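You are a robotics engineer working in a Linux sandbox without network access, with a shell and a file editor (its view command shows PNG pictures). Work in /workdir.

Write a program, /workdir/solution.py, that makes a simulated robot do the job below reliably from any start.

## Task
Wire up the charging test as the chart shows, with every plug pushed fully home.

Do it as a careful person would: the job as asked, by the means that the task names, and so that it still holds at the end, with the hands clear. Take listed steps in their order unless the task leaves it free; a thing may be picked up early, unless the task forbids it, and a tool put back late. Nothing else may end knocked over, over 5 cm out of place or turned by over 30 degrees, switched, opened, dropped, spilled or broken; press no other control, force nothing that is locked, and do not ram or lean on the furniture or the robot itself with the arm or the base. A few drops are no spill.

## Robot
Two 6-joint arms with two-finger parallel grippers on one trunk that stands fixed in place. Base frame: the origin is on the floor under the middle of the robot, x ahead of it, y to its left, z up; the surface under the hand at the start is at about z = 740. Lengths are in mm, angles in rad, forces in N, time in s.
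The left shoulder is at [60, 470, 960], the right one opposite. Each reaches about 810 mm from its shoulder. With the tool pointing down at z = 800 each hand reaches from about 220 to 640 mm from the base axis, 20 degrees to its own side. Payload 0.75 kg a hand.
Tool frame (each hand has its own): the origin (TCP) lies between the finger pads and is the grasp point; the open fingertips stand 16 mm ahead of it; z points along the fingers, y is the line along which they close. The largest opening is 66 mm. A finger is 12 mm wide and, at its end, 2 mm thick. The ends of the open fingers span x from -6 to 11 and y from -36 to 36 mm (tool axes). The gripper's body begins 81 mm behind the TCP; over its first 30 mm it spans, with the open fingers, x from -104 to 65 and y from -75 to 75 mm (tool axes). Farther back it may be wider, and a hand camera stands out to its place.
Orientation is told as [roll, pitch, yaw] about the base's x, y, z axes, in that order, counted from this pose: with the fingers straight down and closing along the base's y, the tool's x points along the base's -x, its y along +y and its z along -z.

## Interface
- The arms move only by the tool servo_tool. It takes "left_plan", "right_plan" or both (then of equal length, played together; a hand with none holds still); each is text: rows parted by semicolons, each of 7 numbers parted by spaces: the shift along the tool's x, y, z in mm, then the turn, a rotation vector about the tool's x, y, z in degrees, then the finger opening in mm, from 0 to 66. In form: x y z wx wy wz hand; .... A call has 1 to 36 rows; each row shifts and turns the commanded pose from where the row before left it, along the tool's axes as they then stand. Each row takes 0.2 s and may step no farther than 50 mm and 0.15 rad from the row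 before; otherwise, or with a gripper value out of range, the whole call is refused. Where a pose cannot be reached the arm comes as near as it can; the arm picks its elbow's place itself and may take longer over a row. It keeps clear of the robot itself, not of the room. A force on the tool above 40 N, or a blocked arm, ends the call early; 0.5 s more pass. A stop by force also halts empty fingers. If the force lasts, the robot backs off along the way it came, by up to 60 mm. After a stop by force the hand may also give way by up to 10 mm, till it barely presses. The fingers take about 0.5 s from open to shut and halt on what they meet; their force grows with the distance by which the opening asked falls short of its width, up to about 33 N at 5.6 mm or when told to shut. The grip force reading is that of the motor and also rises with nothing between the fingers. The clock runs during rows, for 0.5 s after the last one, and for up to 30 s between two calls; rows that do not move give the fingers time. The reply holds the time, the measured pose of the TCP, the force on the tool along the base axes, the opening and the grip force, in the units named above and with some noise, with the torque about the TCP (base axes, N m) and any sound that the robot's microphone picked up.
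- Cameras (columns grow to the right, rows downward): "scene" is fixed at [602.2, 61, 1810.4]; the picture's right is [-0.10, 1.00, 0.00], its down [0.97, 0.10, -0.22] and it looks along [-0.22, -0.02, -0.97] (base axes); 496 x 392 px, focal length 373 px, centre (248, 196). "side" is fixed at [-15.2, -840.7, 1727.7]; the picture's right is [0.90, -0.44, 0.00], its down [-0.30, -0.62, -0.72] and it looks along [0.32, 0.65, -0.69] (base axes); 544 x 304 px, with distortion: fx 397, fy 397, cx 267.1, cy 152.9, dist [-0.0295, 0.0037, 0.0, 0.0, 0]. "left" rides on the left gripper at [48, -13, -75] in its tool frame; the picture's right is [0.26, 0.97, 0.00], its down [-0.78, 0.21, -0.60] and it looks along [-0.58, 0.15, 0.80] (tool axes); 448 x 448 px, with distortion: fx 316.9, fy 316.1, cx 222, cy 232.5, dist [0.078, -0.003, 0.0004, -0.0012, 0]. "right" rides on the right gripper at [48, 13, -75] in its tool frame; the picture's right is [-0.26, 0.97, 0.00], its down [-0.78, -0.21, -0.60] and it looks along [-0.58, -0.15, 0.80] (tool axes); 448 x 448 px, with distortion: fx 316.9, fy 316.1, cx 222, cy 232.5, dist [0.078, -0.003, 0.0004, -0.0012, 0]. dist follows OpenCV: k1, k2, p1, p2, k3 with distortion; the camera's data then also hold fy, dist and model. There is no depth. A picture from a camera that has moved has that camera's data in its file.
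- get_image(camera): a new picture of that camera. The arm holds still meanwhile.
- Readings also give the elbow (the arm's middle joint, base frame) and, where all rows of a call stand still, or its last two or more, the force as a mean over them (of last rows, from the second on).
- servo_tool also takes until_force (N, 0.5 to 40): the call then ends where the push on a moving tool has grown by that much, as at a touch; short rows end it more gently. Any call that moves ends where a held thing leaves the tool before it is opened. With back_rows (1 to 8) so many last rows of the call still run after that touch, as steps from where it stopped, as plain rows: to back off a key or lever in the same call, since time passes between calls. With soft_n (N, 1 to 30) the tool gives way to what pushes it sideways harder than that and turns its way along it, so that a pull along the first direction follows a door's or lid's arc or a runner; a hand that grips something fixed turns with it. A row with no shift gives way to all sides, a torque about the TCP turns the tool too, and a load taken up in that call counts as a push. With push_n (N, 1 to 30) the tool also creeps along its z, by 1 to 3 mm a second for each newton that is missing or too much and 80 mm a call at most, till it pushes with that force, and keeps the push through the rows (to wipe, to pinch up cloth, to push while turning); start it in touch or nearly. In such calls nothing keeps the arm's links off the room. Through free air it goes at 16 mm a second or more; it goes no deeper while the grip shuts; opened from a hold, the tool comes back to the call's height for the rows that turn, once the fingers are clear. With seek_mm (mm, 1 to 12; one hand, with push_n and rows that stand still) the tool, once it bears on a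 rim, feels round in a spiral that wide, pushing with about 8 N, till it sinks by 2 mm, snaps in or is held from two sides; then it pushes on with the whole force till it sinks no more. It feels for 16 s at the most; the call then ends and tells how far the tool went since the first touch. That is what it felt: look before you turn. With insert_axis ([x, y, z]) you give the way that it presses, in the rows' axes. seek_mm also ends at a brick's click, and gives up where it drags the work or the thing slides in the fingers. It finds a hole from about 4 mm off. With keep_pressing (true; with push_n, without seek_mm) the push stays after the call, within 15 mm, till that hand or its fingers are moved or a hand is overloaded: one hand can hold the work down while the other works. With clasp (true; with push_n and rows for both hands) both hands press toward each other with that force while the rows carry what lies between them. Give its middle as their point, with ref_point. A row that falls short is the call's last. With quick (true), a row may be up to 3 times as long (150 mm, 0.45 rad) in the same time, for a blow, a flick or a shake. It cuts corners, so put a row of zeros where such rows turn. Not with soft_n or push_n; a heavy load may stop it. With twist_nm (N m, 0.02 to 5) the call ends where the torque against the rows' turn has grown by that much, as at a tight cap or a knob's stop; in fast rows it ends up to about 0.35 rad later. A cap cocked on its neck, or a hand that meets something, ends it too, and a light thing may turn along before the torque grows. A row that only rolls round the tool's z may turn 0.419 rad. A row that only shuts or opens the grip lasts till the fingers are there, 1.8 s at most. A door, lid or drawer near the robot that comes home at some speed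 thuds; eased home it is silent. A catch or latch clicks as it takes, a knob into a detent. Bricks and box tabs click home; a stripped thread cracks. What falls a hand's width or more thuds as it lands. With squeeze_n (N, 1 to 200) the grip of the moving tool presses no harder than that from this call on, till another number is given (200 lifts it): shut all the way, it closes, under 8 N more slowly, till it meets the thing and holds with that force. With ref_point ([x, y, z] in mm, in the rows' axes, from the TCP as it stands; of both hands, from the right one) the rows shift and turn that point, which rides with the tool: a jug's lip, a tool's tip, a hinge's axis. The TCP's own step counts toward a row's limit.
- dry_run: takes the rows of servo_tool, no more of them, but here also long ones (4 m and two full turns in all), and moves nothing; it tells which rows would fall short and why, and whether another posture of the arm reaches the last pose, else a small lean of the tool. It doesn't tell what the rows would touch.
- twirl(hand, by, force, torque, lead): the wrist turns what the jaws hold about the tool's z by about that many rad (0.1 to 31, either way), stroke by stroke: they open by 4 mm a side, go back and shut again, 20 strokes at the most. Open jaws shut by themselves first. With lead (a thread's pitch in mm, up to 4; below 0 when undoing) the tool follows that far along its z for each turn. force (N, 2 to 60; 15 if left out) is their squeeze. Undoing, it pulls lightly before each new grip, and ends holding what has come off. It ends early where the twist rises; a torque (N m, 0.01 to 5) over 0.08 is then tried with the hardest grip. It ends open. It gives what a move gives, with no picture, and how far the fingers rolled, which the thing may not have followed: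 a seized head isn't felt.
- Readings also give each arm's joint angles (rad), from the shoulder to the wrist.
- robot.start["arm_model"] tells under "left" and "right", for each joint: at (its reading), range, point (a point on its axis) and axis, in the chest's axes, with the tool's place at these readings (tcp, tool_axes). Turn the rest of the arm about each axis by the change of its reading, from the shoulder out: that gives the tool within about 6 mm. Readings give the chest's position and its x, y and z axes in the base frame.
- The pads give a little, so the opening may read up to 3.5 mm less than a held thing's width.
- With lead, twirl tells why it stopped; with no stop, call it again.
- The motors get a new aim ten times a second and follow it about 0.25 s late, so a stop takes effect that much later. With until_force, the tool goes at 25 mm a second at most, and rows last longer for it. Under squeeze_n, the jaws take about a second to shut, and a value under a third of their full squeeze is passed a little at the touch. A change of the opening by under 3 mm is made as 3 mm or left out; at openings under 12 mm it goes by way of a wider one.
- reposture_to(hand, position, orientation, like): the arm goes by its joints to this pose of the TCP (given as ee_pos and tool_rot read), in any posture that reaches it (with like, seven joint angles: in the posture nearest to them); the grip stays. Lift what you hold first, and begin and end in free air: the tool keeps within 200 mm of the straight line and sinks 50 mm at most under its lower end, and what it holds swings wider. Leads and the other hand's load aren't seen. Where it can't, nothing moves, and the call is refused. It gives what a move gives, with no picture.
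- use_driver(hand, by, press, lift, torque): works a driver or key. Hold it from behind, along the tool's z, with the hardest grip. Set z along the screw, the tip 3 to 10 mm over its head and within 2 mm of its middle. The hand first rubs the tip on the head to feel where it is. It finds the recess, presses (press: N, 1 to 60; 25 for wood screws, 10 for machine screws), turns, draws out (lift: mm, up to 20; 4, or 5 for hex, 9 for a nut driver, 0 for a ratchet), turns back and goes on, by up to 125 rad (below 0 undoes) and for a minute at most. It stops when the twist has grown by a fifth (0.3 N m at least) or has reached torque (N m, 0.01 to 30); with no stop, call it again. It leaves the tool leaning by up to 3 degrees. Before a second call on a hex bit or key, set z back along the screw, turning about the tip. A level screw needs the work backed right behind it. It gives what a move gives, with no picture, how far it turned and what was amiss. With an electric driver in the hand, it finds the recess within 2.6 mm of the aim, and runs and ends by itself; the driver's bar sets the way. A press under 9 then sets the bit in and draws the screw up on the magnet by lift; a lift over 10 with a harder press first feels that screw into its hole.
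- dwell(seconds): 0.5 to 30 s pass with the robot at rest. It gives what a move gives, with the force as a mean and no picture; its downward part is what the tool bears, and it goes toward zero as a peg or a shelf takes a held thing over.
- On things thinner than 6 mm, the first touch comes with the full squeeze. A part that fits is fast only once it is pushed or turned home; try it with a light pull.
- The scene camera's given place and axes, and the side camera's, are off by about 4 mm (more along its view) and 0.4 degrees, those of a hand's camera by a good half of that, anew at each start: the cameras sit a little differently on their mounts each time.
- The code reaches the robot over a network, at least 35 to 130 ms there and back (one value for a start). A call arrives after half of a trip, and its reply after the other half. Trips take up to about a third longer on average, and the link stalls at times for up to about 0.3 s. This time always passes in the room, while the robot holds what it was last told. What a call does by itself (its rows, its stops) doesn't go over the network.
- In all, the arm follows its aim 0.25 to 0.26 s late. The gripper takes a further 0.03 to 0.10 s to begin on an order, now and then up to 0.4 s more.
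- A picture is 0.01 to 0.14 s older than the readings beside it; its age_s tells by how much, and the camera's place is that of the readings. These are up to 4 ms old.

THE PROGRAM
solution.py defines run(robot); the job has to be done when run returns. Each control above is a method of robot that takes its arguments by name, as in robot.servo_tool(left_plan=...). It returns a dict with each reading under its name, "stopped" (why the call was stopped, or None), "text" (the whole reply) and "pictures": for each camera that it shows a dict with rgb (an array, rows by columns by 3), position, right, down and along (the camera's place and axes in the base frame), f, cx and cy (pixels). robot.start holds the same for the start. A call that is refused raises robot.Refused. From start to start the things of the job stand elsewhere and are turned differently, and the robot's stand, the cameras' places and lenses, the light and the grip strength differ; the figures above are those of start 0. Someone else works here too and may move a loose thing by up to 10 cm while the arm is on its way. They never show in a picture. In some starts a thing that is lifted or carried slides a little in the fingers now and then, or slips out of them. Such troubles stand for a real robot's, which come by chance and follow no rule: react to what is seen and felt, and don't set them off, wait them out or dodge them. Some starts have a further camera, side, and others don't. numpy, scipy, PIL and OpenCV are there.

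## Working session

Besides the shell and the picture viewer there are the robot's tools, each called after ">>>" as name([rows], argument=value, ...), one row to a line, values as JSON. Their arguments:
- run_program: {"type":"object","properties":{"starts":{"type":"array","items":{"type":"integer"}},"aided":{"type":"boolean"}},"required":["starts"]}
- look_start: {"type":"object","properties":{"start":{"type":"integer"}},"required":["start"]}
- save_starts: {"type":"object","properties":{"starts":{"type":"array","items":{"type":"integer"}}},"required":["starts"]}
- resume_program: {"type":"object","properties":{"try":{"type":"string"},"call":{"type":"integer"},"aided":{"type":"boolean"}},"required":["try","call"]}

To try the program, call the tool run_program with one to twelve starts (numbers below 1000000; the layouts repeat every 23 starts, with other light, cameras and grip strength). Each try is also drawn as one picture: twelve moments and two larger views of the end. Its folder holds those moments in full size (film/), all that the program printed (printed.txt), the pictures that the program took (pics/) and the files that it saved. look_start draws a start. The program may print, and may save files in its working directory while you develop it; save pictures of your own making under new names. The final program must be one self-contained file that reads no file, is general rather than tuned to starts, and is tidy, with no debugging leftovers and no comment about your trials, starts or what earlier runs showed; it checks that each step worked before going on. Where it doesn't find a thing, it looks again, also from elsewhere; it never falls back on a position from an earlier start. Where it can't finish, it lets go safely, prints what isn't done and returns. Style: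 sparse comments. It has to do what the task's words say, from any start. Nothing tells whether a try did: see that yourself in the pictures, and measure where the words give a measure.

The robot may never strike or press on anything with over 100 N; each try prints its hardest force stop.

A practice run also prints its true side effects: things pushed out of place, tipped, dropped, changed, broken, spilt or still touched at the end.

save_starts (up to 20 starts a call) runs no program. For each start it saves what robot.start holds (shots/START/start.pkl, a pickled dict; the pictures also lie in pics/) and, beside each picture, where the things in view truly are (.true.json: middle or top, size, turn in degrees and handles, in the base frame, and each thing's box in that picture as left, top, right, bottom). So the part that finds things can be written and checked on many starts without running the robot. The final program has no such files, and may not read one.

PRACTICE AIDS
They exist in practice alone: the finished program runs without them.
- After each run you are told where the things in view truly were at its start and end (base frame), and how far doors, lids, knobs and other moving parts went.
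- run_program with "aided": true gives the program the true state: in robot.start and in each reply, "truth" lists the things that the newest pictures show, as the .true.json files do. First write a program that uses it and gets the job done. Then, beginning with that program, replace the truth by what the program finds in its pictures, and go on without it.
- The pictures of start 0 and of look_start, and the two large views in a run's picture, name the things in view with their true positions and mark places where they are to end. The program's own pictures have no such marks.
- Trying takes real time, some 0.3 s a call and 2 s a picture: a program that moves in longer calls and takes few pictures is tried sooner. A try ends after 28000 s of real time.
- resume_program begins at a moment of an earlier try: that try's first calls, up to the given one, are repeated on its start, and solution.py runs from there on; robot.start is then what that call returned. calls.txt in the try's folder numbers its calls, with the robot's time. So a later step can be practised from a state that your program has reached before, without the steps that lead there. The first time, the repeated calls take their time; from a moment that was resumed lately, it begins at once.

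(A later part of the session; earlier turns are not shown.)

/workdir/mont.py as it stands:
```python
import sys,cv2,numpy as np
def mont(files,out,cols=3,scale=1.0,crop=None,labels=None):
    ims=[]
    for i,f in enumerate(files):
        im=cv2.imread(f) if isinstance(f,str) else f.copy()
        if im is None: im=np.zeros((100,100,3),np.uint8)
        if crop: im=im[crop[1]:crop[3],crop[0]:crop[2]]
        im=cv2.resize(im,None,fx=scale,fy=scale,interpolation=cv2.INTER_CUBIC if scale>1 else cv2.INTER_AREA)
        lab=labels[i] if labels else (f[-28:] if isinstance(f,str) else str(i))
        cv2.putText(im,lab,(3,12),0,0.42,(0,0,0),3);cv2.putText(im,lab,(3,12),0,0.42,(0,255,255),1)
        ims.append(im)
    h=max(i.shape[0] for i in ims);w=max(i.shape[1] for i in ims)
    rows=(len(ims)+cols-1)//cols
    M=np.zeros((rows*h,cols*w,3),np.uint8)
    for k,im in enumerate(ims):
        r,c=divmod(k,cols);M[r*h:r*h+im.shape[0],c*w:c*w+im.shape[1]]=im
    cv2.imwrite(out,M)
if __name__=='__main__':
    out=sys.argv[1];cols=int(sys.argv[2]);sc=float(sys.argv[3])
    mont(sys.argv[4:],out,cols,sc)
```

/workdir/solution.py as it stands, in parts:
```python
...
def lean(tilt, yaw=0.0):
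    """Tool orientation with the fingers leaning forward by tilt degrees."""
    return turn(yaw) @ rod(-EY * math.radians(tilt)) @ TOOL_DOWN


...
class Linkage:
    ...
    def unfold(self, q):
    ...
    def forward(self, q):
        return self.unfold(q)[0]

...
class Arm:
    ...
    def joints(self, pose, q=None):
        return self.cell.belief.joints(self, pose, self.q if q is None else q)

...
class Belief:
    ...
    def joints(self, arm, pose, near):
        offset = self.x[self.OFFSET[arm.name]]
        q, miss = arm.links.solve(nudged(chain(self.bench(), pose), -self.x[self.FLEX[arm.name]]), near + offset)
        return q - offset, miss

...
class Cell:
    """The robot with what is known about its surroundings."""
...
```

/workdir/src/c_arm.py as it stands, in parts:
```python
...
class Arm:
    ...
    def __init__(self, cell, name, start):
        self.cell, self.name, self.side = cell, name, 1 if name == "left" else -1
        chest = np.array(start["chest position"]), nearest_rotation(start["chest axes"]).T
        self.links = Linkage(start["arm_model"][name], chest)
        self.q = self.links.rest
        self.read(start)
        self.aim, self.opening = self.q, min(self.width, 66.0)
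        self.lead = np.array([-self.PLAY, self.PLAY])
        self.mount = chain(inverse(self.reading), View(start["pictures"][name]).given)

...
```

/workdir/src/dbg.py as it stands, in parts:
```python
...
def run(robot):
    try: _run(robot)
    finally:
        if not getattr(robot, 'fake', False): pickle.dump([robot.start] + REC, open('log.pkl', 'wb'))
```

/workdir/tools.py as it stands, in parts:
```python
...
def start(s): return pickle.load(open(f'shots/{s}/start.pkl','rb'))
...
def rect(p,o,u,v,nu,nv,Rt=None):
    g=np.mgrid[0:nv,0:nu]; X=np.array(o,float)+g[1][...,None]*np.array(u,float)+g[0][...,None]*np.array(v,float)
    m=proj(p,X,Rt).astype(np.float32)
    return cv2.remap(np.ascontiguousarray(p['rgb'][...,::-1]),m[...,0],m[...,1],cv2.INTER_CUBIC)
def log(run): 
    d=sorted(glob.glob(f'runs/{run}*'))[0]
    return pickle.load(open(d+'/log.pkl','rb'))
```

```bash
cd /workdir/runs/007_start0; cut -c1-260 say.txt; ls
```

```text
[0] left [ 48.63 -13.25 -71.39] 0.9861111111111112
[0] right [ 47.36  10.02 -73.73] 1.0
[2] absorb left n 497 blur 20.3 share 0.99
[2] [ 0.58 -0.14  0.06  0.1  -1.15  0.12]
[4] absorb left n 289 blur 3.6 share 0.96
[4] [ 0.49 -0.27  0.32  0.17 -1.33 -0.16]
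[6] absorb left n 167 blur 2.0 share 0.96
[6] [ 0.48 -0.27  0.36  0.22 -1.33 -0.22]
[9] absorb right n 714 blur 20.7 share 0.96
[9] [ 0.55  0.38 -0.25 -2.88  0.69 -1.42]
[11] absorb right n 393 blur 4.3 share 0.88
[11] [ 0.75  0.81 -0.95 -3.14  1.21 -0.93]
[13] absorb right n 419 blur 1.9 share 0.89
[13] [ 0.78  0.82 -0.98 -3.2   1.31 -0.85]
[18] step [ 0.95 -0.35 -3.3   0.09 -0.   -0.24] [ 0.51  1.16 -1.8   0.22  0.22  0.21] [ 0.2   0.46 -0.2   0.22  0.1  -0.02] [ -4. -19.  -8.  -6.  -5.  -4.   6.   8.   9.   1.   2.  12.]
[21] step [ 0.49  0.96 -0.28  0.09 -0.01  0.16] [ 0.77 -0.95  0.86 -0.17 -0.02 -0.06] [ 0.49 -0.34  1.13  0.09 -0.07  0.1 ] [ -3. -19.  -7.  -8.  -6.  -1.   7.   8.  12.  -1.  -2.  14.]
[24] step [ 0.38  0.88 -0.67 -0.22 -0.17  0.41] [ 0.29 -0.53  0.17 -0.    0.04 -0.09] [-1.22 -0.31  0.03  0.3  -0.07 -0.06] [ -3. -20.  -6.  -2.  -5.  -2.   7.   7.  10.  -0.  -2.   6.]
[27] step [-0.51 -1.01 -0.46  0.31 -0.05 -0.34] [-0.61 -0.91 -0.61 -0.26  0.24 -0.19] [ 0.41 -0.02  0.85 -0.13 -0.04  0.2 ] [ -3. -21.  -4.  -5.  -4.  -0.   6.   7.  12.  -3.  -1.  10.]
[30] step [-0.45 -1.35  1.31 -0.21 -0.11 -0.09] [-1.65  0.57 -1.13  0.31  0.   -0.22] [-0.17  0.94 -0.89  0.31  0.28  0.29] [ -5. -21.  -2.  -6.  -4.   2.   4.   6.  13.  -4.  -1.  10.]
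[33] step [ 1.25  0.69  0.33  0.14 -0.11  0.03] [0.86 0.19 0.44 0.1  0.   0.05] [-0.16 -0.1   0.14 -0.08  0.01  0.13] [ -4. -21.  -1.  -7.  -7.   3.   6.   6.  16.  -5.  -2.  13.]
[36] step [-0.34  1.25 -1.08  0.01  0.02  0.1 ] [-0.65  0.46 -0.1   0.01 -0.2   0.21] [-0.03 -1.36  0.36 -0.08  0.07 -0.04] [ -5. -21.  -2.  -5.  -7.  -2.   5.   5.  14.  -2.  -3.   8.]
[39] step [ 0.02  0.37 -0.15 -0.17  0.05  0.06] [ 0.76  1.16 -0.16  0.31  0.04  0.06] [ 0.23  0.37 -0.55  0.14  0.04 -0.08] [ -4. -22.  -3.  -5.  -7.   1.   6.   5.  14.  -2.  -4.  10.]
[42] step [-0.49 -0.14 -0.52  0.01 -0.06 -0.02] [ 1.24  0.14  0.21 -0.21  0.04  0.13] [-0.37  0.36  0.26  0.22 -0.12  0.1 ] [ -3. -22.  -2.  -3.  -8.  -0.   6.   5.  14.  -1.  -5.   6.]
[45] step [ 0.24 -0.5  -0.62  0.23 -0.   -0.12] [-0.97  0.12 -0.72  0.1   0.12 -0.12] [ 0.03 -0.69  1.11 -0.6   0.06  0.38] [ -4. -24.  -1.  -6.  -8.  -0.   5.   4.  15.  -2.  -4.   6.]
[48] step [ 0.73 -0.13  1.32  0.01 -0.21  0.15] [ 0.34  0.37  0.82  0.1  -0.1   0.11] [-1.6  -0.   -1.24 -0.08  0.3  -0.44] [ -4. -24.  -2.  -5.  -7.  -1.   5.   6.  12.  -3.  -4.   5.]
[51] step [-0.27 -0.59 -1.5  -0.08  0.18  0.02] [ 0.63  0.41 -0.13  0.14 -0.1   0.03] [ 0.21 -0.18  1.26  0.14 -0.33 -0.08] [ -4. -25.  -1.  -4.  -9.  -3.   4.   4.  13.   1.  -5.   4.]
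[54] step [ 0.84  0.51  0.9  -0.21 -0.11 -0.09] [-1.16 -0.17 -0.2   0.01  0.06 -0.14] [-0.36 -0.18  0.    0.01  0.   -0.25] [ -4. -22.  -5.  -3.  -7.  -4.   4.   6.  10.   4.   1.   3.]
[57] step [-0.47  0.83 -0.76 -0.08 -0.03 -0.1 ] [ 0.48  0.01 -0.16 -0.08 -0.03  0.52] [ 0.47 -1.2   0.48  0.14  0.12 -0.38] [ -3. -23.  -5.  -6.  -7.  -3.   4.   5.  13.   5.   1.   4.]
[60] step [-0.14 -1.28  1.19  0.09 -0.11 -0.24] [ 0.66 -0.68  0.98  0.09 -0.17 -0.24] [-0.81  0.83 -0.8  -0.22  0.35  0.3 ] [ -5. -23.  -4.  -8.  -8.  -1.   4.   5.  15.  -0.   1.   9.]
[63] step [ 0.07 -0.68  2.4  -0.3  -0.07 -0.06] [ 0.68  0.71  0.66  0.22 -0.18 -0.02] [-0.21 -0.58 -0.33  0.   -0.    0.31] [ -5. -20.  -5.  -7. -11.  -0.   3.   6.  14.  -1.  -2.   9.]
[66] step [-0.36 -1.09 -1.23 -0.09  0.2   0.01] [-0.69 -0.68  0.16 -0.22 -0.02 -0.16] [ 0.33  0.21 -0.45 -0.09 -0.02  0.01] [ -5. -21.  -5.  -6. -10.  -1.   3.   5.  14.  -2.   0.   7.]
[69] step [ 1.89  1.95 -0.75  0.22  0.09  0.26] [-0.97 -0.82 -0.27  0.18 -0.13  0.06] [-1.09 -0.51 -0.53 -0.39  0.1  -0.25] [ -5. -22.  -6.  -5.  -8.  -3.   3.   5.  13.  -2.  -1.   6.]
[72] step [ 0.77  0.75  1.03 -0.17 -0.05 -0.18] [ 0.48  0.55 -0.5   0.14 -0.04  0.02] [ 0.86 -2.16  1.63 -0.3  -0.16 -0.06] [ -5. -21.  -8.  -4.  -6.  -3.   5.   6.  10.  -1.   3.   7.]
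[75] step [ 0.29 -0.03  1.72 -0.12 -0.16  0.2 ] [ 0.18 -1.03 -0.77  0.18 -0.   -0.34] [-0.09  0.47 -0.27  0.13  0.12  0.08] [ -5. -21.  -7.  -3.  -7.  -1.   5.   6.  13.  -1.  -1.  10.]
[78] step [ 0.33 -0.31  2.14 -0.08 -0.18  0.12] [-0.88 -0.8   0.76 -0.08  0.1  -0.17] [ 0.24  0.88 -0.15  0.    0.1   0.08] [ -5. -19.  -6.  -6.  -7.   1.   5.   8.  13.  -3.  -2.  11.]
[81] step [-0.37  1.03 -0.39 -0.16 -0.14  0.34] [ 0.02 -0.38 -0.17 -0.12 -0.15  0.09] [ 1.85 -0.61  1.94  0.14 -0.27  0.02] [ -5. -19.  -8.  -1.  -8.  -8.   4.   7.  10.   3.  -5.   2.]
[84] step [ 0.03 -1.2   0.28 -0.17 -0.17  0.05] [-1.06 -0.09 -1.42  0.09  0.11 -0.13] [ 0.58  0.99  0.01 -0.09  0.22 -0.05] [ -5. -20.  -9.  -0.  -7.  -7.   4.   7.   9.   6.  -3.   2.]
[87] step [-0.62 -0.36 -0.72 -0.38 -0.03 -0.02] [-1.27 -0.16 -0.41  0.09  0.24 -0.13] [ 0.15 -0.68 -0.22  0.22  0.12  0.21] [ -5. -20.  -5.  -3.  -6.  -8.   4.   5.   7.   2.   2.   1.]
[90] step [ 0.4   0.25 -1.85  0.48  0.04  0.08] [ 0.56 -0.75  1.28 -0.17 -0.24 -0.19] [-0.59  0.36 -0.4   0.    0.32 -0.04] [ -6. -22.  -2.  -3.  -5.  -2.   4.   5.  10.  -0.  -1.   3.]
[100] miss 21.005303426621094 [-8.7  1.1 34.2]
[102] w 0.0 [-5.3 -2.6 29.6]
[110] absorb left n 120 blur 2.1 share 0.93
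[110] w 0.0
[116] absorb left n 136 blur 1.6 share 0.96
[116] w 0.0
[122] 3 [-2.55  1.95 -0.02  0.17  0.02  0.1 ] [-5.1  5.2  2.6] 0.0
[123] 0 [ 0.4   0.96 -0.27  0.17  0.12  0.2 ] [-5.4  5.3  2.5] 0.0
[124] -3 [ 2.71  1.01 -0.46  0.26 -0.    0.04] [-5.   5.7  1.7] 0.0
[125] -6 [ 5.35  1.56 -1.03  0.21  0.1   0.11] [-5.4  6.2  2.5] 0.0
[126] -9 [ 8.28  0.18 -0.28  0.08  0.08 -0.01] [-5.7  5.7  2.1] 0.0
[127] -12 [11.43  0.32 -0.55  0.17  0.07  0.06] [-5.5  7.1  2.4] 0.0
[128] -15 [13.96  0.27 -0.23  0.17  0.06  0.06] [-5.6  6.3  2.3] 0.0
[129] -18 [17.81  0.6  -1.09  0.17  0.04  0.16] [-6.   6.2  2.2] 0.0
[130] -21 [20.64 -0.26 -1.06  0.17  0.03  0.04] [-6.4  5.8  1.8] 0.0
[131] -24 [22.37 -0.2  -1.73  0.12  0.13  0.01] [-6.   7.   1.8] 0.0
[132] -27 [23.19 -0.82 -2.4   0.21  0.23 -0.15] [-6.6  6.6  2.1] 0.0
[138] [{'name': 'wide plug', 'centre': [469.0, 383.0, 744.0], 'size': [17.0, 9.0, 39.0], 'yaw': -105.0, 'tilt': 90, 'foot_top_z': [740.0, 749.0]}, {'name': 'narrow plug', 'centre': [437.0, 277.0, 744.0], 'size': [13.0, 8.0, 34.0], 'yaw': -106.0, 'tilt': 90, 'f
[140] absorb left n 37 blur 1.6 share 1.00
[148] miss 1.4817434006102665 [-1.2  1.4 -4.5]
[150] w 11.9 [ 0.3  0.3 -0.3]
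[158] absorb left n 122 blur 1.5 share 0.88
[158] w 11.9
[164] absorb left n 86 blur 1.2 share 0.87
[164] w 11.9
[169] [{'name': 'wide plug', 'centre': [466.0, 373.0, 744.0], 'size': [17.0, 9.0, 39.0], 'yaw': -96.0, 'tilt': 90, 'foot_top_z': [740.0, 749.0]}, {'name': 'narrow plug', 'centre': [438.0, 273.0, 744.0], 'size': [13.0, 8.0, 34.0], 'yaw': -102.0, 'tilt': 90, 'fo
[179] miss 1.3773724115118275 [ 4.6  4.8 -3.9]
[181] w 9.9 [4.7 6.1 0.1]
[189] absorb right n 224 blur 1.7 share 0.86
[189] w 9.9
[195] absorb right n 164 blur 1.4 share 0.73
[195] w 9.9
[200] [{'name': 'wide plug', 'centre': [466.0, 373.0, 744.0], 'size': [17.0, 9.0, 39.0], 'yaw': -96.0, 'tilt': 90, 'foot_top_z': [740.0, 749.0]}, {'name': 'narrow plug', 'centre': [438.0, 273.0, 744.0], 'size': [13.0, 8.0, 34.0], 'yaw': -102.0, 'tilt': 90, 'fo
calls.txt
film
film.png
pics
printed.txt
s_0092_above.jpg
s_0101_at.jpg
s_0103_shut.jpg
s_0110_pre.jpg
s_0116_pre.jpg
s_0133_in.jpg
s_0137_after.jpg
s_0140_above.jpg
s_0149_at.jpg
s_0151_shut.jpg
s_0158_pre.jpg
s_0164_pre.jpg
s_0168_after.jpg
s_0171_above.jpg
s_0180_at.jpg
s_0182_shut.jpg
s_0189_pre.jpg
s_0195_pre.jpg
s_0199_after.jpg
say.txt
solution.py
```

```bash
cd /workdir; R=runs/007_start0; python3 mont.py v/m.jpg 3 0.6 $R/s_0092* $R/s_0101* $R/s_0103* $R/s_0140* $R/s_0149* $R/s_0151* $R/s_0171* $R/s_0180* $R/s_0182*; python3 mont.py v/m2.jpg 2 0.9 $R/s_0158* $R/s_0164* $R/s_0189* $R/s_0195*; cat tools.py
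```

```text
import pickle,json,glob,os,numpy as np,cv2
from scipy.spatial.transform import Rotation as Rot
from mont import mont
def start(s): return pickle.load(open(f'shots/{s}/start.pkl','rb'))
def truth(s): return json.load(open(f'shots/{s}/pics/000_scene.true.json'))['things']
def rowoff(s):
    # offset of the row against start 0
    L=[(0,0),(0,0),(-50,-50),(-50,0),(0,-50),(-50,50),(-50,0),(0,50),(-50,100),(0,0),(0,-100),(-50,-50),(-50,-50),(-100,-50),(-50,50),(0,0),(-50,0),(-50,-50),(0,-100),(0,-100),(0,-50),(-50,100),(0,0)]
    return np.array([*L[s%23],0.])
def camRt(p):
    R=np.array([p['right'],p['down'],p['along']],float); u,_,v=np.linalg.svd(R); return u@v,np.array(p['position'],float)
def proj(p,X,Rt=None):
    R,t=Rt or camRt(p); Y=(np.asarray(X,float)-t)@R.T
    x=Y[...,0]/Y[...,2];y=Y[...,1]/Y[...,2]
    d=p.get('dist',np.zeros(5)); r2=x*x+y*y; k=1+d[0]*r2+d[1]*r2*r2
    xd=x*k+2*d[2]*x*y+d[3]*(r2+2*x*x); yd=y*k+d[2]*(r2+2*y*y)+2*d[3]*x*y
    return np.stack([p['f']*xd+p['cx'],p.get('fy',p['f'])*yd+p['cy']],-1)
def rect(p,o,u,v,nu,nv,Rt=None):
    g=np.mgrid[0:nv,0:nu]; X=np.array(o,float)+g[1][...,None]*np.array(u,float)+g[0][...,None]*np.array(v,float)
    m=proj(p,X,Rt).astype(np.float32)
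    return cv2.remap(np.ascontiguousarray(p['rgb'][...,::-1]),m[...,0],m[...,1],cv2.INTER_CUBIC)
def log(run): 
    d=sorted(glob.glob(f'runs/{run}*'))[0]
    return pickle.load(open(d+'/log.pkl','rb'))
```

View /workdir/v/m.jpg

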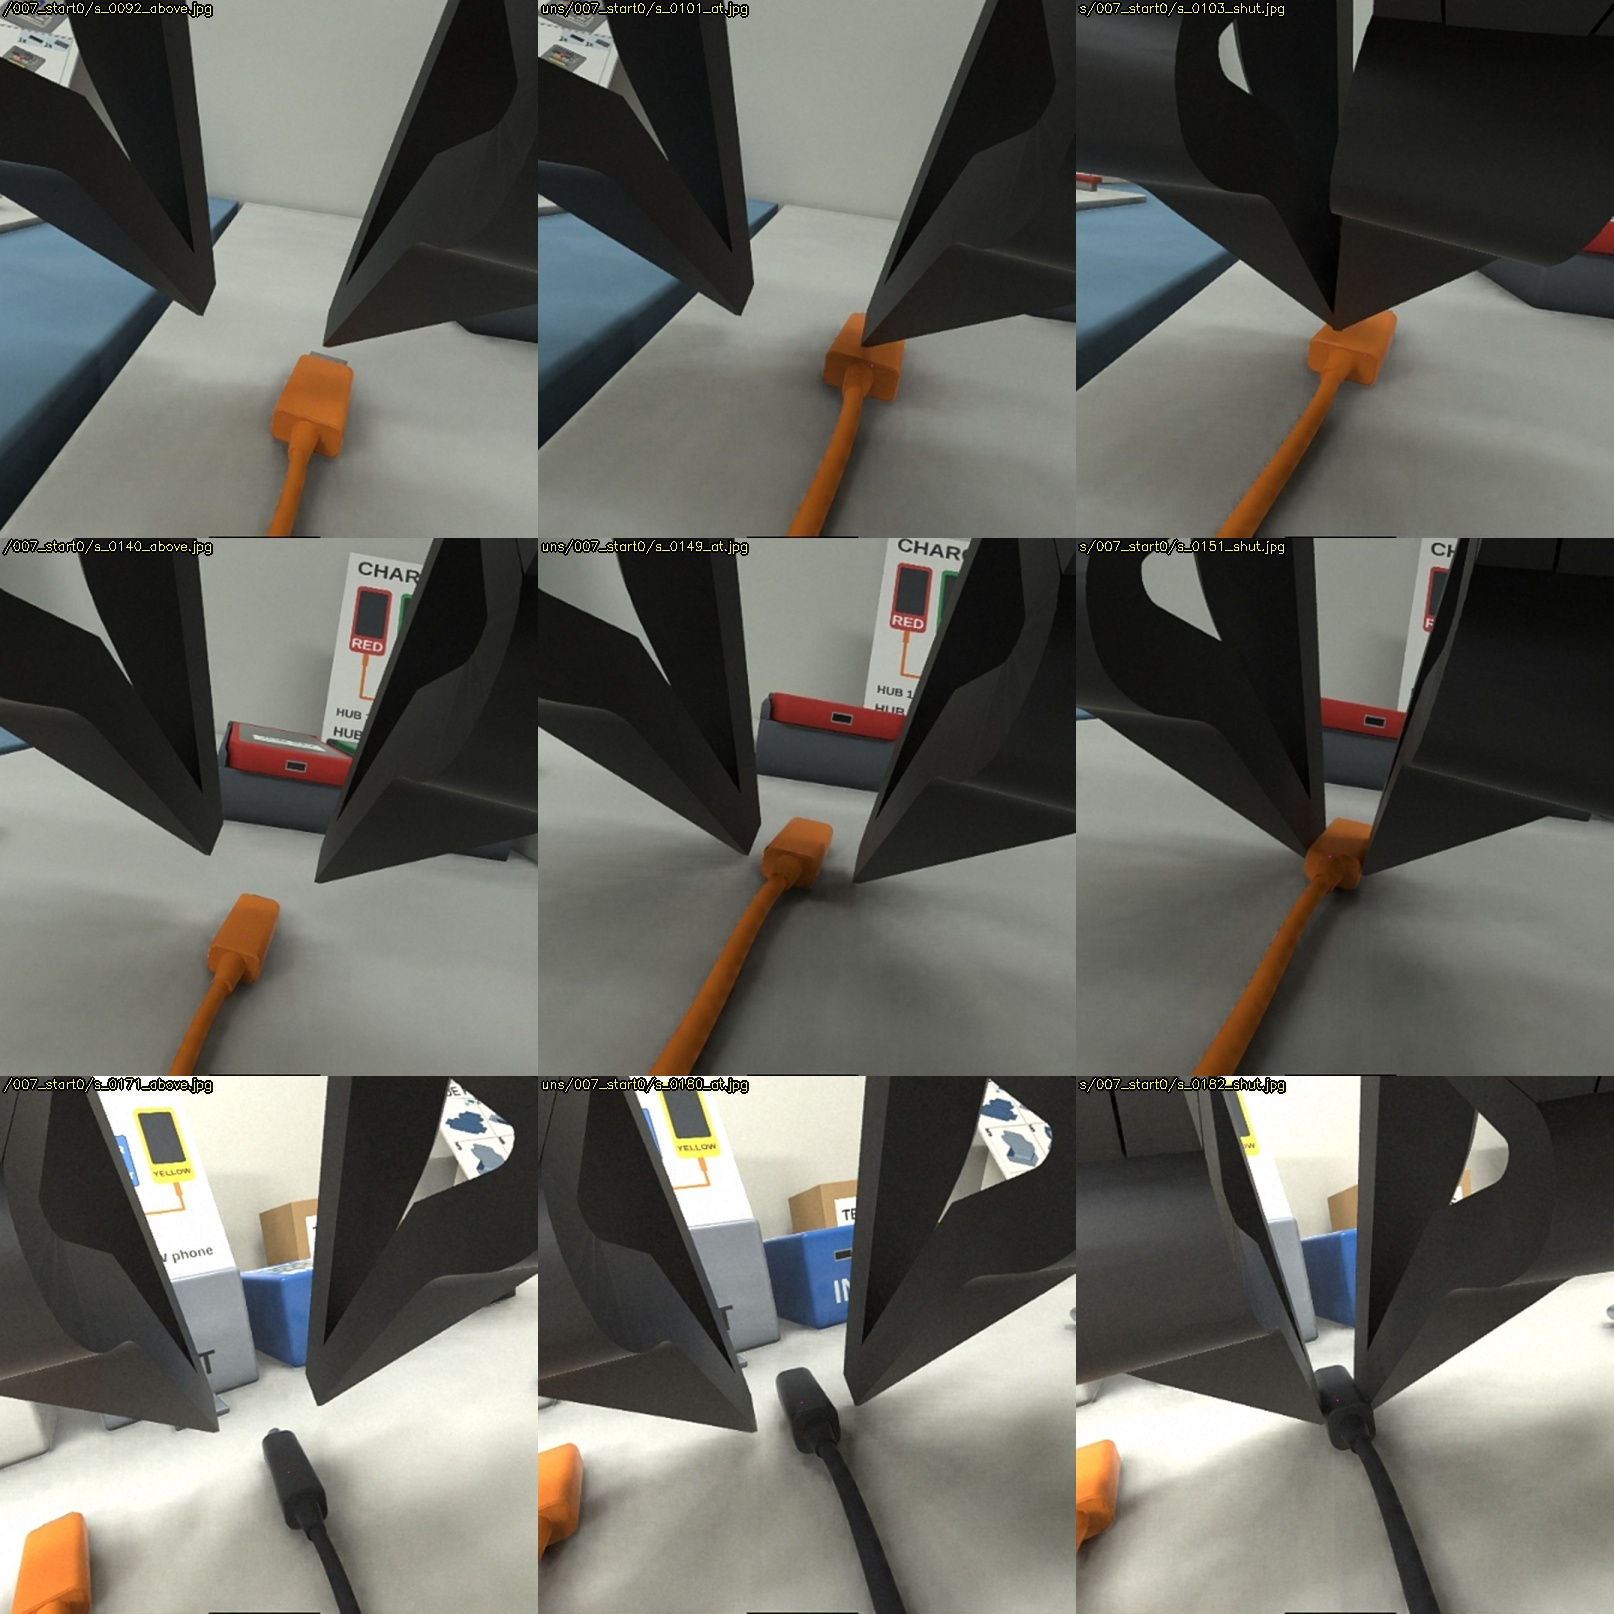

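View /workdir/v/m2.jpg

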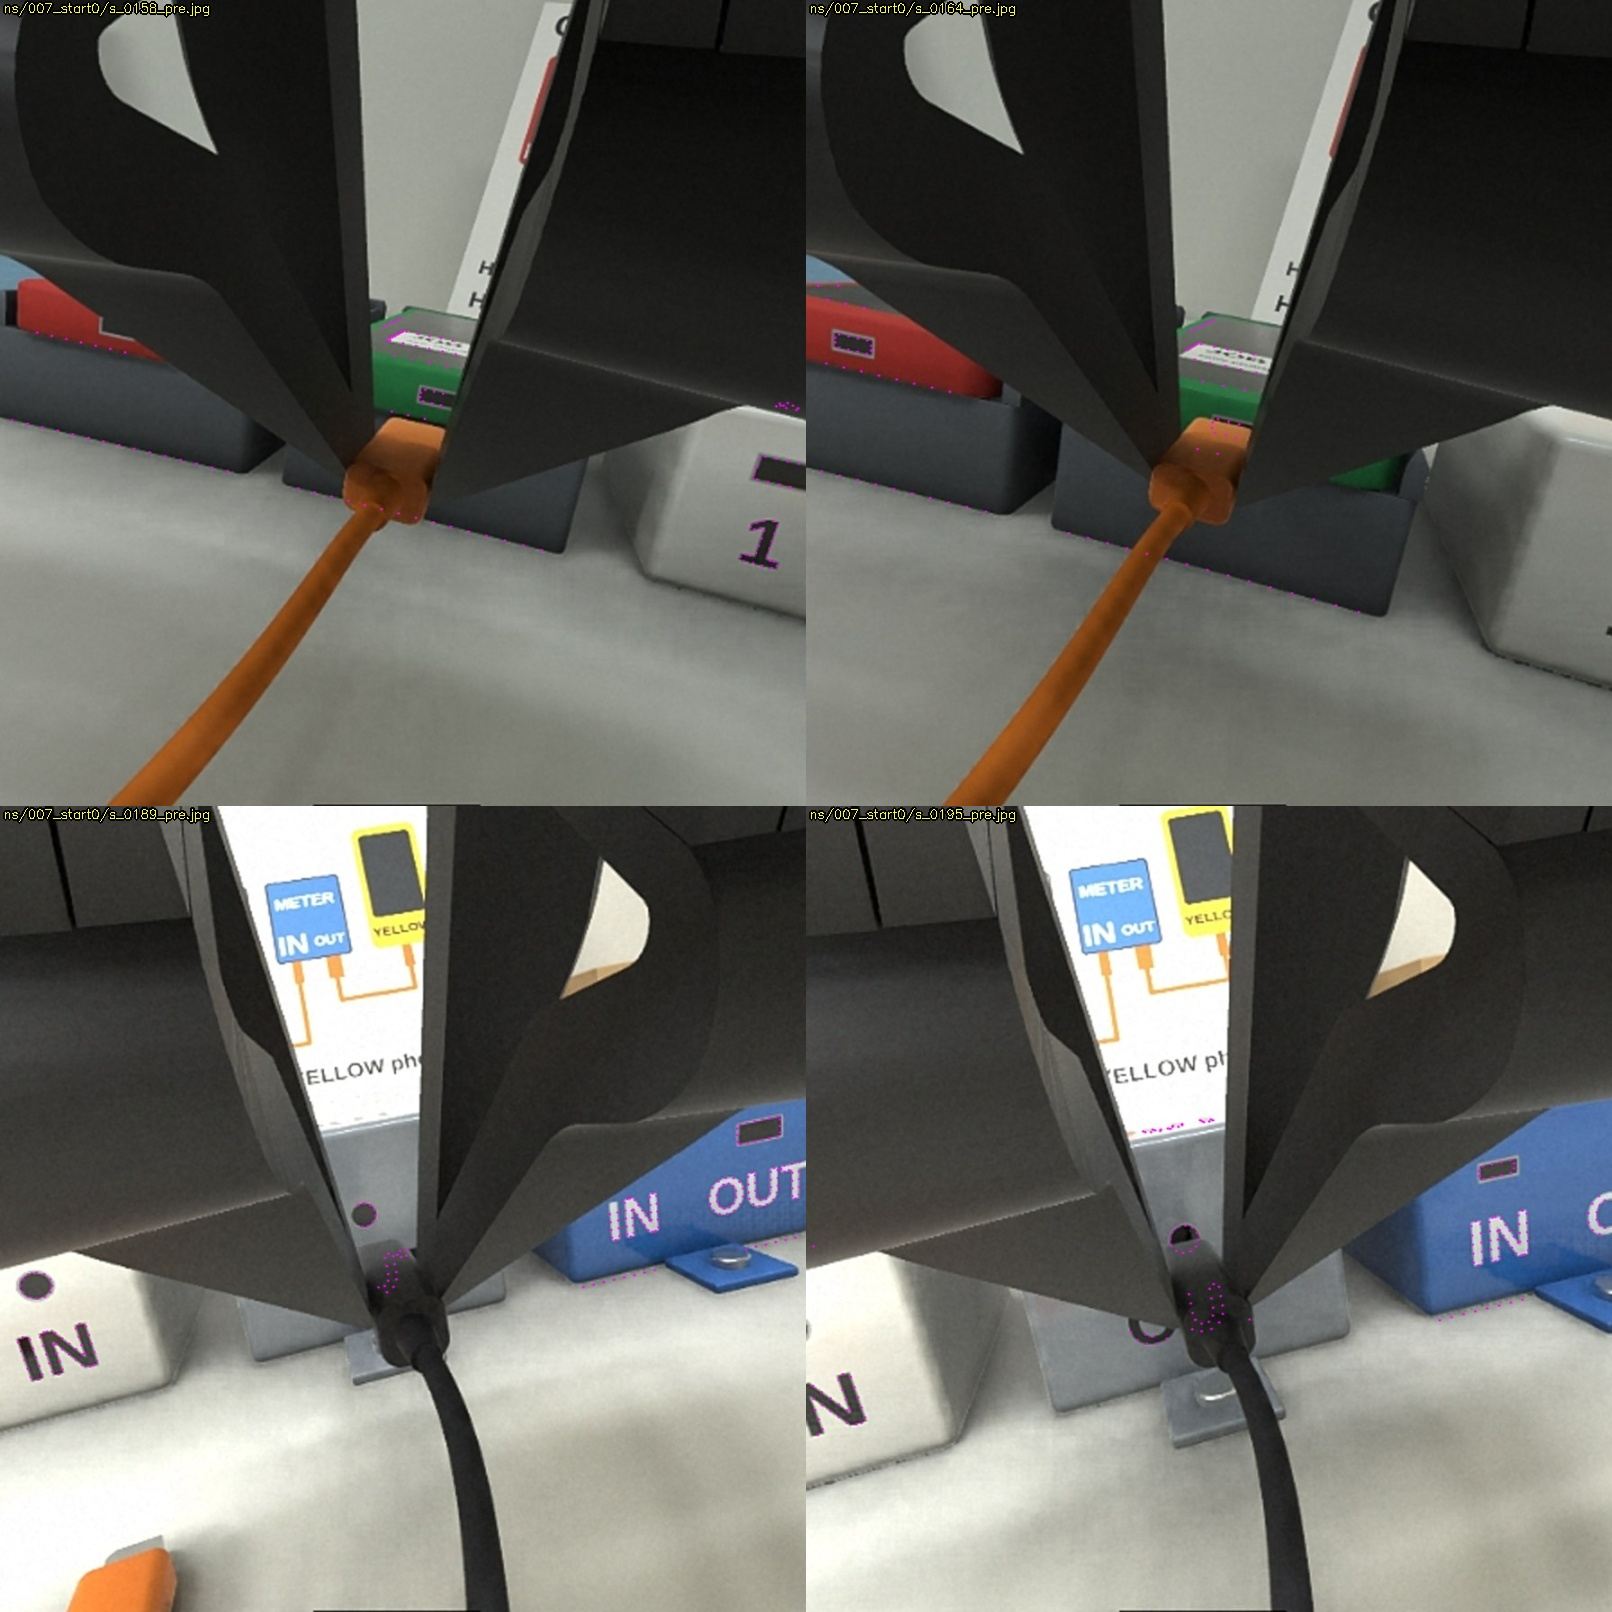

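```bash
cd /workdir; cat > t3.py <<'E'
from tools import *
import solution as S
np.set_printoptions(linewidth=220, suppress=True, precision=2)
L=log('007')
class F: start=L[0]
c=S.Cell(F); a=c.arms['left']
for i in list(range(89,104))+list(range(139,151)):
    r=L[i]
    if 'left_ee_pos' not in r: continue
    aim,q,lead=r['aim']['left']
    print(i,r['clock'],np.array(r['left_ee_pos']),a.links.forward(aim)[0],(aim-q)*1000,q,r['left_contact_force'],r['stopped'])
print(L[91]['text'])
E
python3 t3.py
```

```text
Traceback (most recent call last):
  File "/workdir/t3.py", line 4, in <module>
    L=log('007')
  File "/workdir/tools.py", line 24, in log
    return pickle.load(open(d+'/log.pkl','rb'))
                       ~~~~^^^^^^^^^^^^^^^^^^^
FileNotFoundError: [Errno 2] No such file or directory: 'runs/007_start0/log.pkl'
```

```bash
cd /workdir; cat runs/007_start0/printed.txt; sed -n 88,104p runs/007_start0/calls.txt | cut -c1-400; ls runs/004_start0 | head -20; ls runs/007_start0/pics | head
```

```text
88 73.6 s servo_tool
89 74.4 s servo_tool
90 75.2 s servo_tool
91 78.4 s servo_tool
92 78.5 s get_image
93 79.2 s servo_tool
94 80.0 s servo_tool
95 80.8 s servo_tool
96 81.5 s servo_tool
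97 82.3 s servo_tool
98 84.3 s servo_tool
99 85.1 s servo_tool
100 86.1 s servo_tool
101 86.1 s get_image
102 87.5 s servo_tool
103 87.5 s get_image
104 91.0 s servo_tool
calls.txt
film
film.png
log.pkl
pics
printed.txt
solution.py
000_left.json
000_left.png
000_right.json
000_right.png
000_scene.json
000_scene.png
000_side.json
000_side.png
002_left.json
002_left.png
```

```bash
cd /workdir; sed -i "s/if not getattr(robot, 'fake', False): pickle/pickle/" src/dbg.py; cat > t3.py <<'E'
from tools import *
import solution as S
np.set_printoptions(linewidth=220, suppress=True, precision=2)
class F: start=start(0)
c=S.Cell(F); a=c.arms['left'];B=c.belief;B.x[:3]=537,0,740
print(a.links.limits)
for yaw in (0,-16,-35,16,35):
  for y in (100,200,300,376,450):
    T=(np.array([466-537-15,y,15.]),S.lean(40,np.radians(yaw)))
    q,m=a.joints(T);print(yaw,y,q,m.round(2))
E
python3 t3.py; cat runs/007_start0/pics/092_left.json;cat runs/007_start0/pics/101_left.json
```

```text
[[-3.05  3.05]
 [-1.82  1.22]
 [ 0.03  3.11]
 [-3.05  3.05]
 [-1.83  2.2 ]
 [-3.05  3.05]]
0 100 [ 0.95  0.78  1.63 -1.15  0.61  1.89] 0.0
0 200 [ 0.8   0.63  1.98 -1.57  0.48  2.24] 0.0
0 300 [ 0.57  0.54  2.24 -2.14  0.43  2.65] 0.0
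0 376 [ 0.34  0.49  2.36 -2.61  0.44  2.92] 0.0
0 450 [ 0.08  0.48  2.42 -3.03  0.45  3.05] 6.87
-16 100 [ 0.9   0.73  1.75 -1.41  0.39  1.9 ] 0.01
-16 200 [ 0.72  0.6   2.07 -2.11  0.32  2.48] 0.0
-16 300 [ 0.47  0.52  2.29 -2.81  0.37  2.97] 0.0
-16 376 [ 0.22  0.49  2.38 -0.1  -0.43  0.04] 0.0
-16 450 [-0.06  0.48  2.4  -0.5  -0.46  0.19] 0.01
-35 100 [ 0.8   0.69  1.83 -2.08  0.14  2.23] 0.0
-35 200 [ 0.6   0.58  2.1  -0.03 -0.24  0.02] 0.0
-35 300 [ 0.32  0.52  2.28 -0.51 -0.38  0.26] 0.0
-35 376 [ 0.07  0.5   2.33  2.3   0.46 -2.79] 0.0
-35 450 [-0.19  0.51  2.32  1.96  0.52 -2.68] 0.0
16 100 [ 0.99  0.86  1.46 -0.96  0.85  1.93] 0.0
16 200 [ 0.85  0.68  1.85 -1.22  0.67  2.16] 0.0
16 300 [ 0.65  0.57  2.14 -1.62  0.54  2.43] 0.0
16 376 [ 0.45  0.52  2.29 -2.02  0.49  2.67] 0.0
16 450 [ 0.2   0.49  2.38 -2.43  0.47  2.86] 0.0
35 100 [ 1.    0.97  1.21 -0.78  1.14  2.02] 0.0
35 200 [ 0.88  0.77  1.66 -0.95  0.91  2.17] 0.0
35 300 [ 0.71  0.63  1.99 -1.19  0.73  2.33] 0.0
35 376 [ 0.53  0.56  2.16 -1.46  0.63  2.46] 0.0
35 450 [ 0.32  0.52  2.28 -1.78  0.55  2.61] 0.0cat: runs/007_start0/pics/092_left.json: No such file or directory
cat: runs/007_start0/pics/101_left.json: No such file or directory
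```

```bash
cd /workdir; cat > t3.py <<'E'
from tools import *
import solution as S
np.set_printoptions(linewidth=220, suppress=True, precision=3)
for s in (0,5):
  class F: start=start(s)
  c=S.Cell(F)
  print(F.start['chest position'],F.start['chest axes'])
  for h,a in c.arms.items():
    p,P,A=a.links.unfold(np.zeros(6));print(h,np.c_[P,A],p,a.links.limits.T,sep='\n')
print(F.start['arm_model']['left'])
E
python3 t3.py
```

```text
[-0.1, -0.1, 960.0] [[1.0, 0.0, 0.0], [0.0, 1.0, 0.0], [0.0, 0.0, 1.0]]
left
[[  59.9    469.9    912.       0.       0.      -1.   ]
 [  59.9    469.9    960.       0.       1.       0.   ]
 [ 119.438  469.941 1260.046    0.       1.       0.   ]
 [ 119.453  469.866 1460.061    0.       0.      -1.   ]
 [ 119.466  469.864 1560.034    0.       1.       0.   ]
 [ 119.511  469.87  1664.763    0.      -0.      -1.   ]]
(array([ 119.405,  469.86 , 1759.787]), array([[ 1.   ,  0.001, -0.001],
       [-0.001,  1.   ,  0.   ],
       [ 0.001, -0.   ,  1.   ]]))
[[-3.054 -1.815  0.035 -3.054 -1.833 -3.054]
 [ 3.054  1.222  3.107  3.054  2.199  3.054]]
right
[[  59.9   -470.1    912.       0.       0.       1.   ]
 [  59.9   -470.1    960.      -0.       1.       0.   ]
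 [ 119.41  -470.131 1259.999   -0.       1.      -0.   ]
 [ 119.364 -470.139 1460.09    -0.      -0.       1.   ]
 [ 119.382 -470.15  1560.021    0.       1.       0.   ]
 [ 119.316 -470.101 1664.741   -0.      -0.       1.   ]]
(array([ 119.229, -470.095, 1759.76 ]), array([[ 1.   , -0.001, -0.001],
       [ 0.001,  1.   , -0.   ],
       [ 0.001,  0.   ,  1.   ]]))
[[-3.054 -1.815  0.035 -3.054 -1.833 -3.054]
 [ 3.054  1.222  3.107  3.054  2.199  3.054]]
[0.2, 0.1, 959.9] [[1.0, 0.0, 0.0], [0.0, 1.0, 0.0], [0.0, 0.0, 1.0]]
left
[[  60.2    470.1    911.9      0.       0.      -1.   ]
 [  60.2    470.1    959.9      0.       1.       0.   ]
 [ 119.705  470.121 1259.861    0.       1.       0.   ]
 [ 119.652  470.052 1459.923   -0.       0.      -1.   ]
 [ 119.674  470.087 1559.943    0.       1.      -0.   ]
 [ 119.667  470.129 1664.661   -0.      -0.      -1.   ]]
(array([ 119.66 ,  470.183, 1759.679]), array([[ 1.   ,  0.001, -0.001],
       [-0.001,  1.   ,  0.   ],
       [ 0.001, -0.   ,  1.   ]]))
[[-3.054 -1.815  0.035 -3.054 -1.833 -3.054]
 [ 3.054  1.222  3.107  3.054  2.199  3.054]]
right
[[  60.2   -469.9    911.8      0.       0.       1.   ]
 [  60.2   -469.9    959.9     -0.       1.       0.   ]
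 [ 119.698 -469.907 1259.915   -0.       1.       0.   ]
 [ 119.753 -469.876 1459.972   -0.      -0.       1.   ]
 [ 119.733 -469.918 1559.917   -0.       1.      -0.   ]
 [ 119.673 -469.886 1664.647   -0.       0.       1.   ]]
(array([ 119.601, -469.912, 1759.675]), array([[ 1.   , -0.001, -0.001],
       [ 0.001,  1.   ,  0.   ],
       [ 0.001, -0.   ,  1.   ]]))
[[-3.054 -1.815  0.035 -3.054 -1.833 -3.054]
 [ 3.054  1.222  3.107  3.054  2.199  3.054]]
{'at': [0.85905, 0.01082, 0.0, 1.44251, 0.00035, 1.70728, 0.85486], 'range': [[-3.05433, 3.05433], [-1.81514, 1.22173], [0.0, 0.0], [0.03491, 3.10669], [-3.05433, 3.05433], [-1.8326, 2.19911], [-3.05433, 3.05433]], 'point': [[60.0, 470.0, -48.0], [60.0, 470.0, 0.0], [60.0, 470.0, 0.0], [101.0, 422.5, 299.3], [230.7, 272.0, 322.8], [295.6, 196.8, 334.5], [294.3, 198.3, 229.8]], 'axis': [[0.0, 0.0, -1.0], [0.7573, 0.6531, 0.0], [0.0, 0.0, 0.0], [0.7573, 0.6531, 0.0], [-0.6486, 0.7521, -0.1172], [0.7573, 0.6531, -0.0004], [0.0128, -0.0142, 0.9998]], 'slides': [False, False, False, False, False, False, False], 'tcp': [293.1, 199.7, 134.8], 'tool_axes': [[-0.9999, 0.0035, 0.012], [0.0036, 0.9999, 0.0142], [-0.012, 0.0142, -0.9998]]}
```

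```bash
cd /workdir; python3 - <<'E'
from tools import *
ims=[]
for s in range(23):
    st=start(s);p=st['pictures']['scene']
    im=rect(p,[800,650,740],[0,-2.6,0],[-2.6,0,0],500,260)
    cv2.putText(im,str(s),(5,20),0,.7,(0,0,255),2)
    ims.append(im)
ims.append(im*0)
cv2.imwrite('v/m.jpg',np.vstack([np.hstack(ims[i:i+4]) for i in range(0,24,4)]))
E
```

```text
(no output)
```

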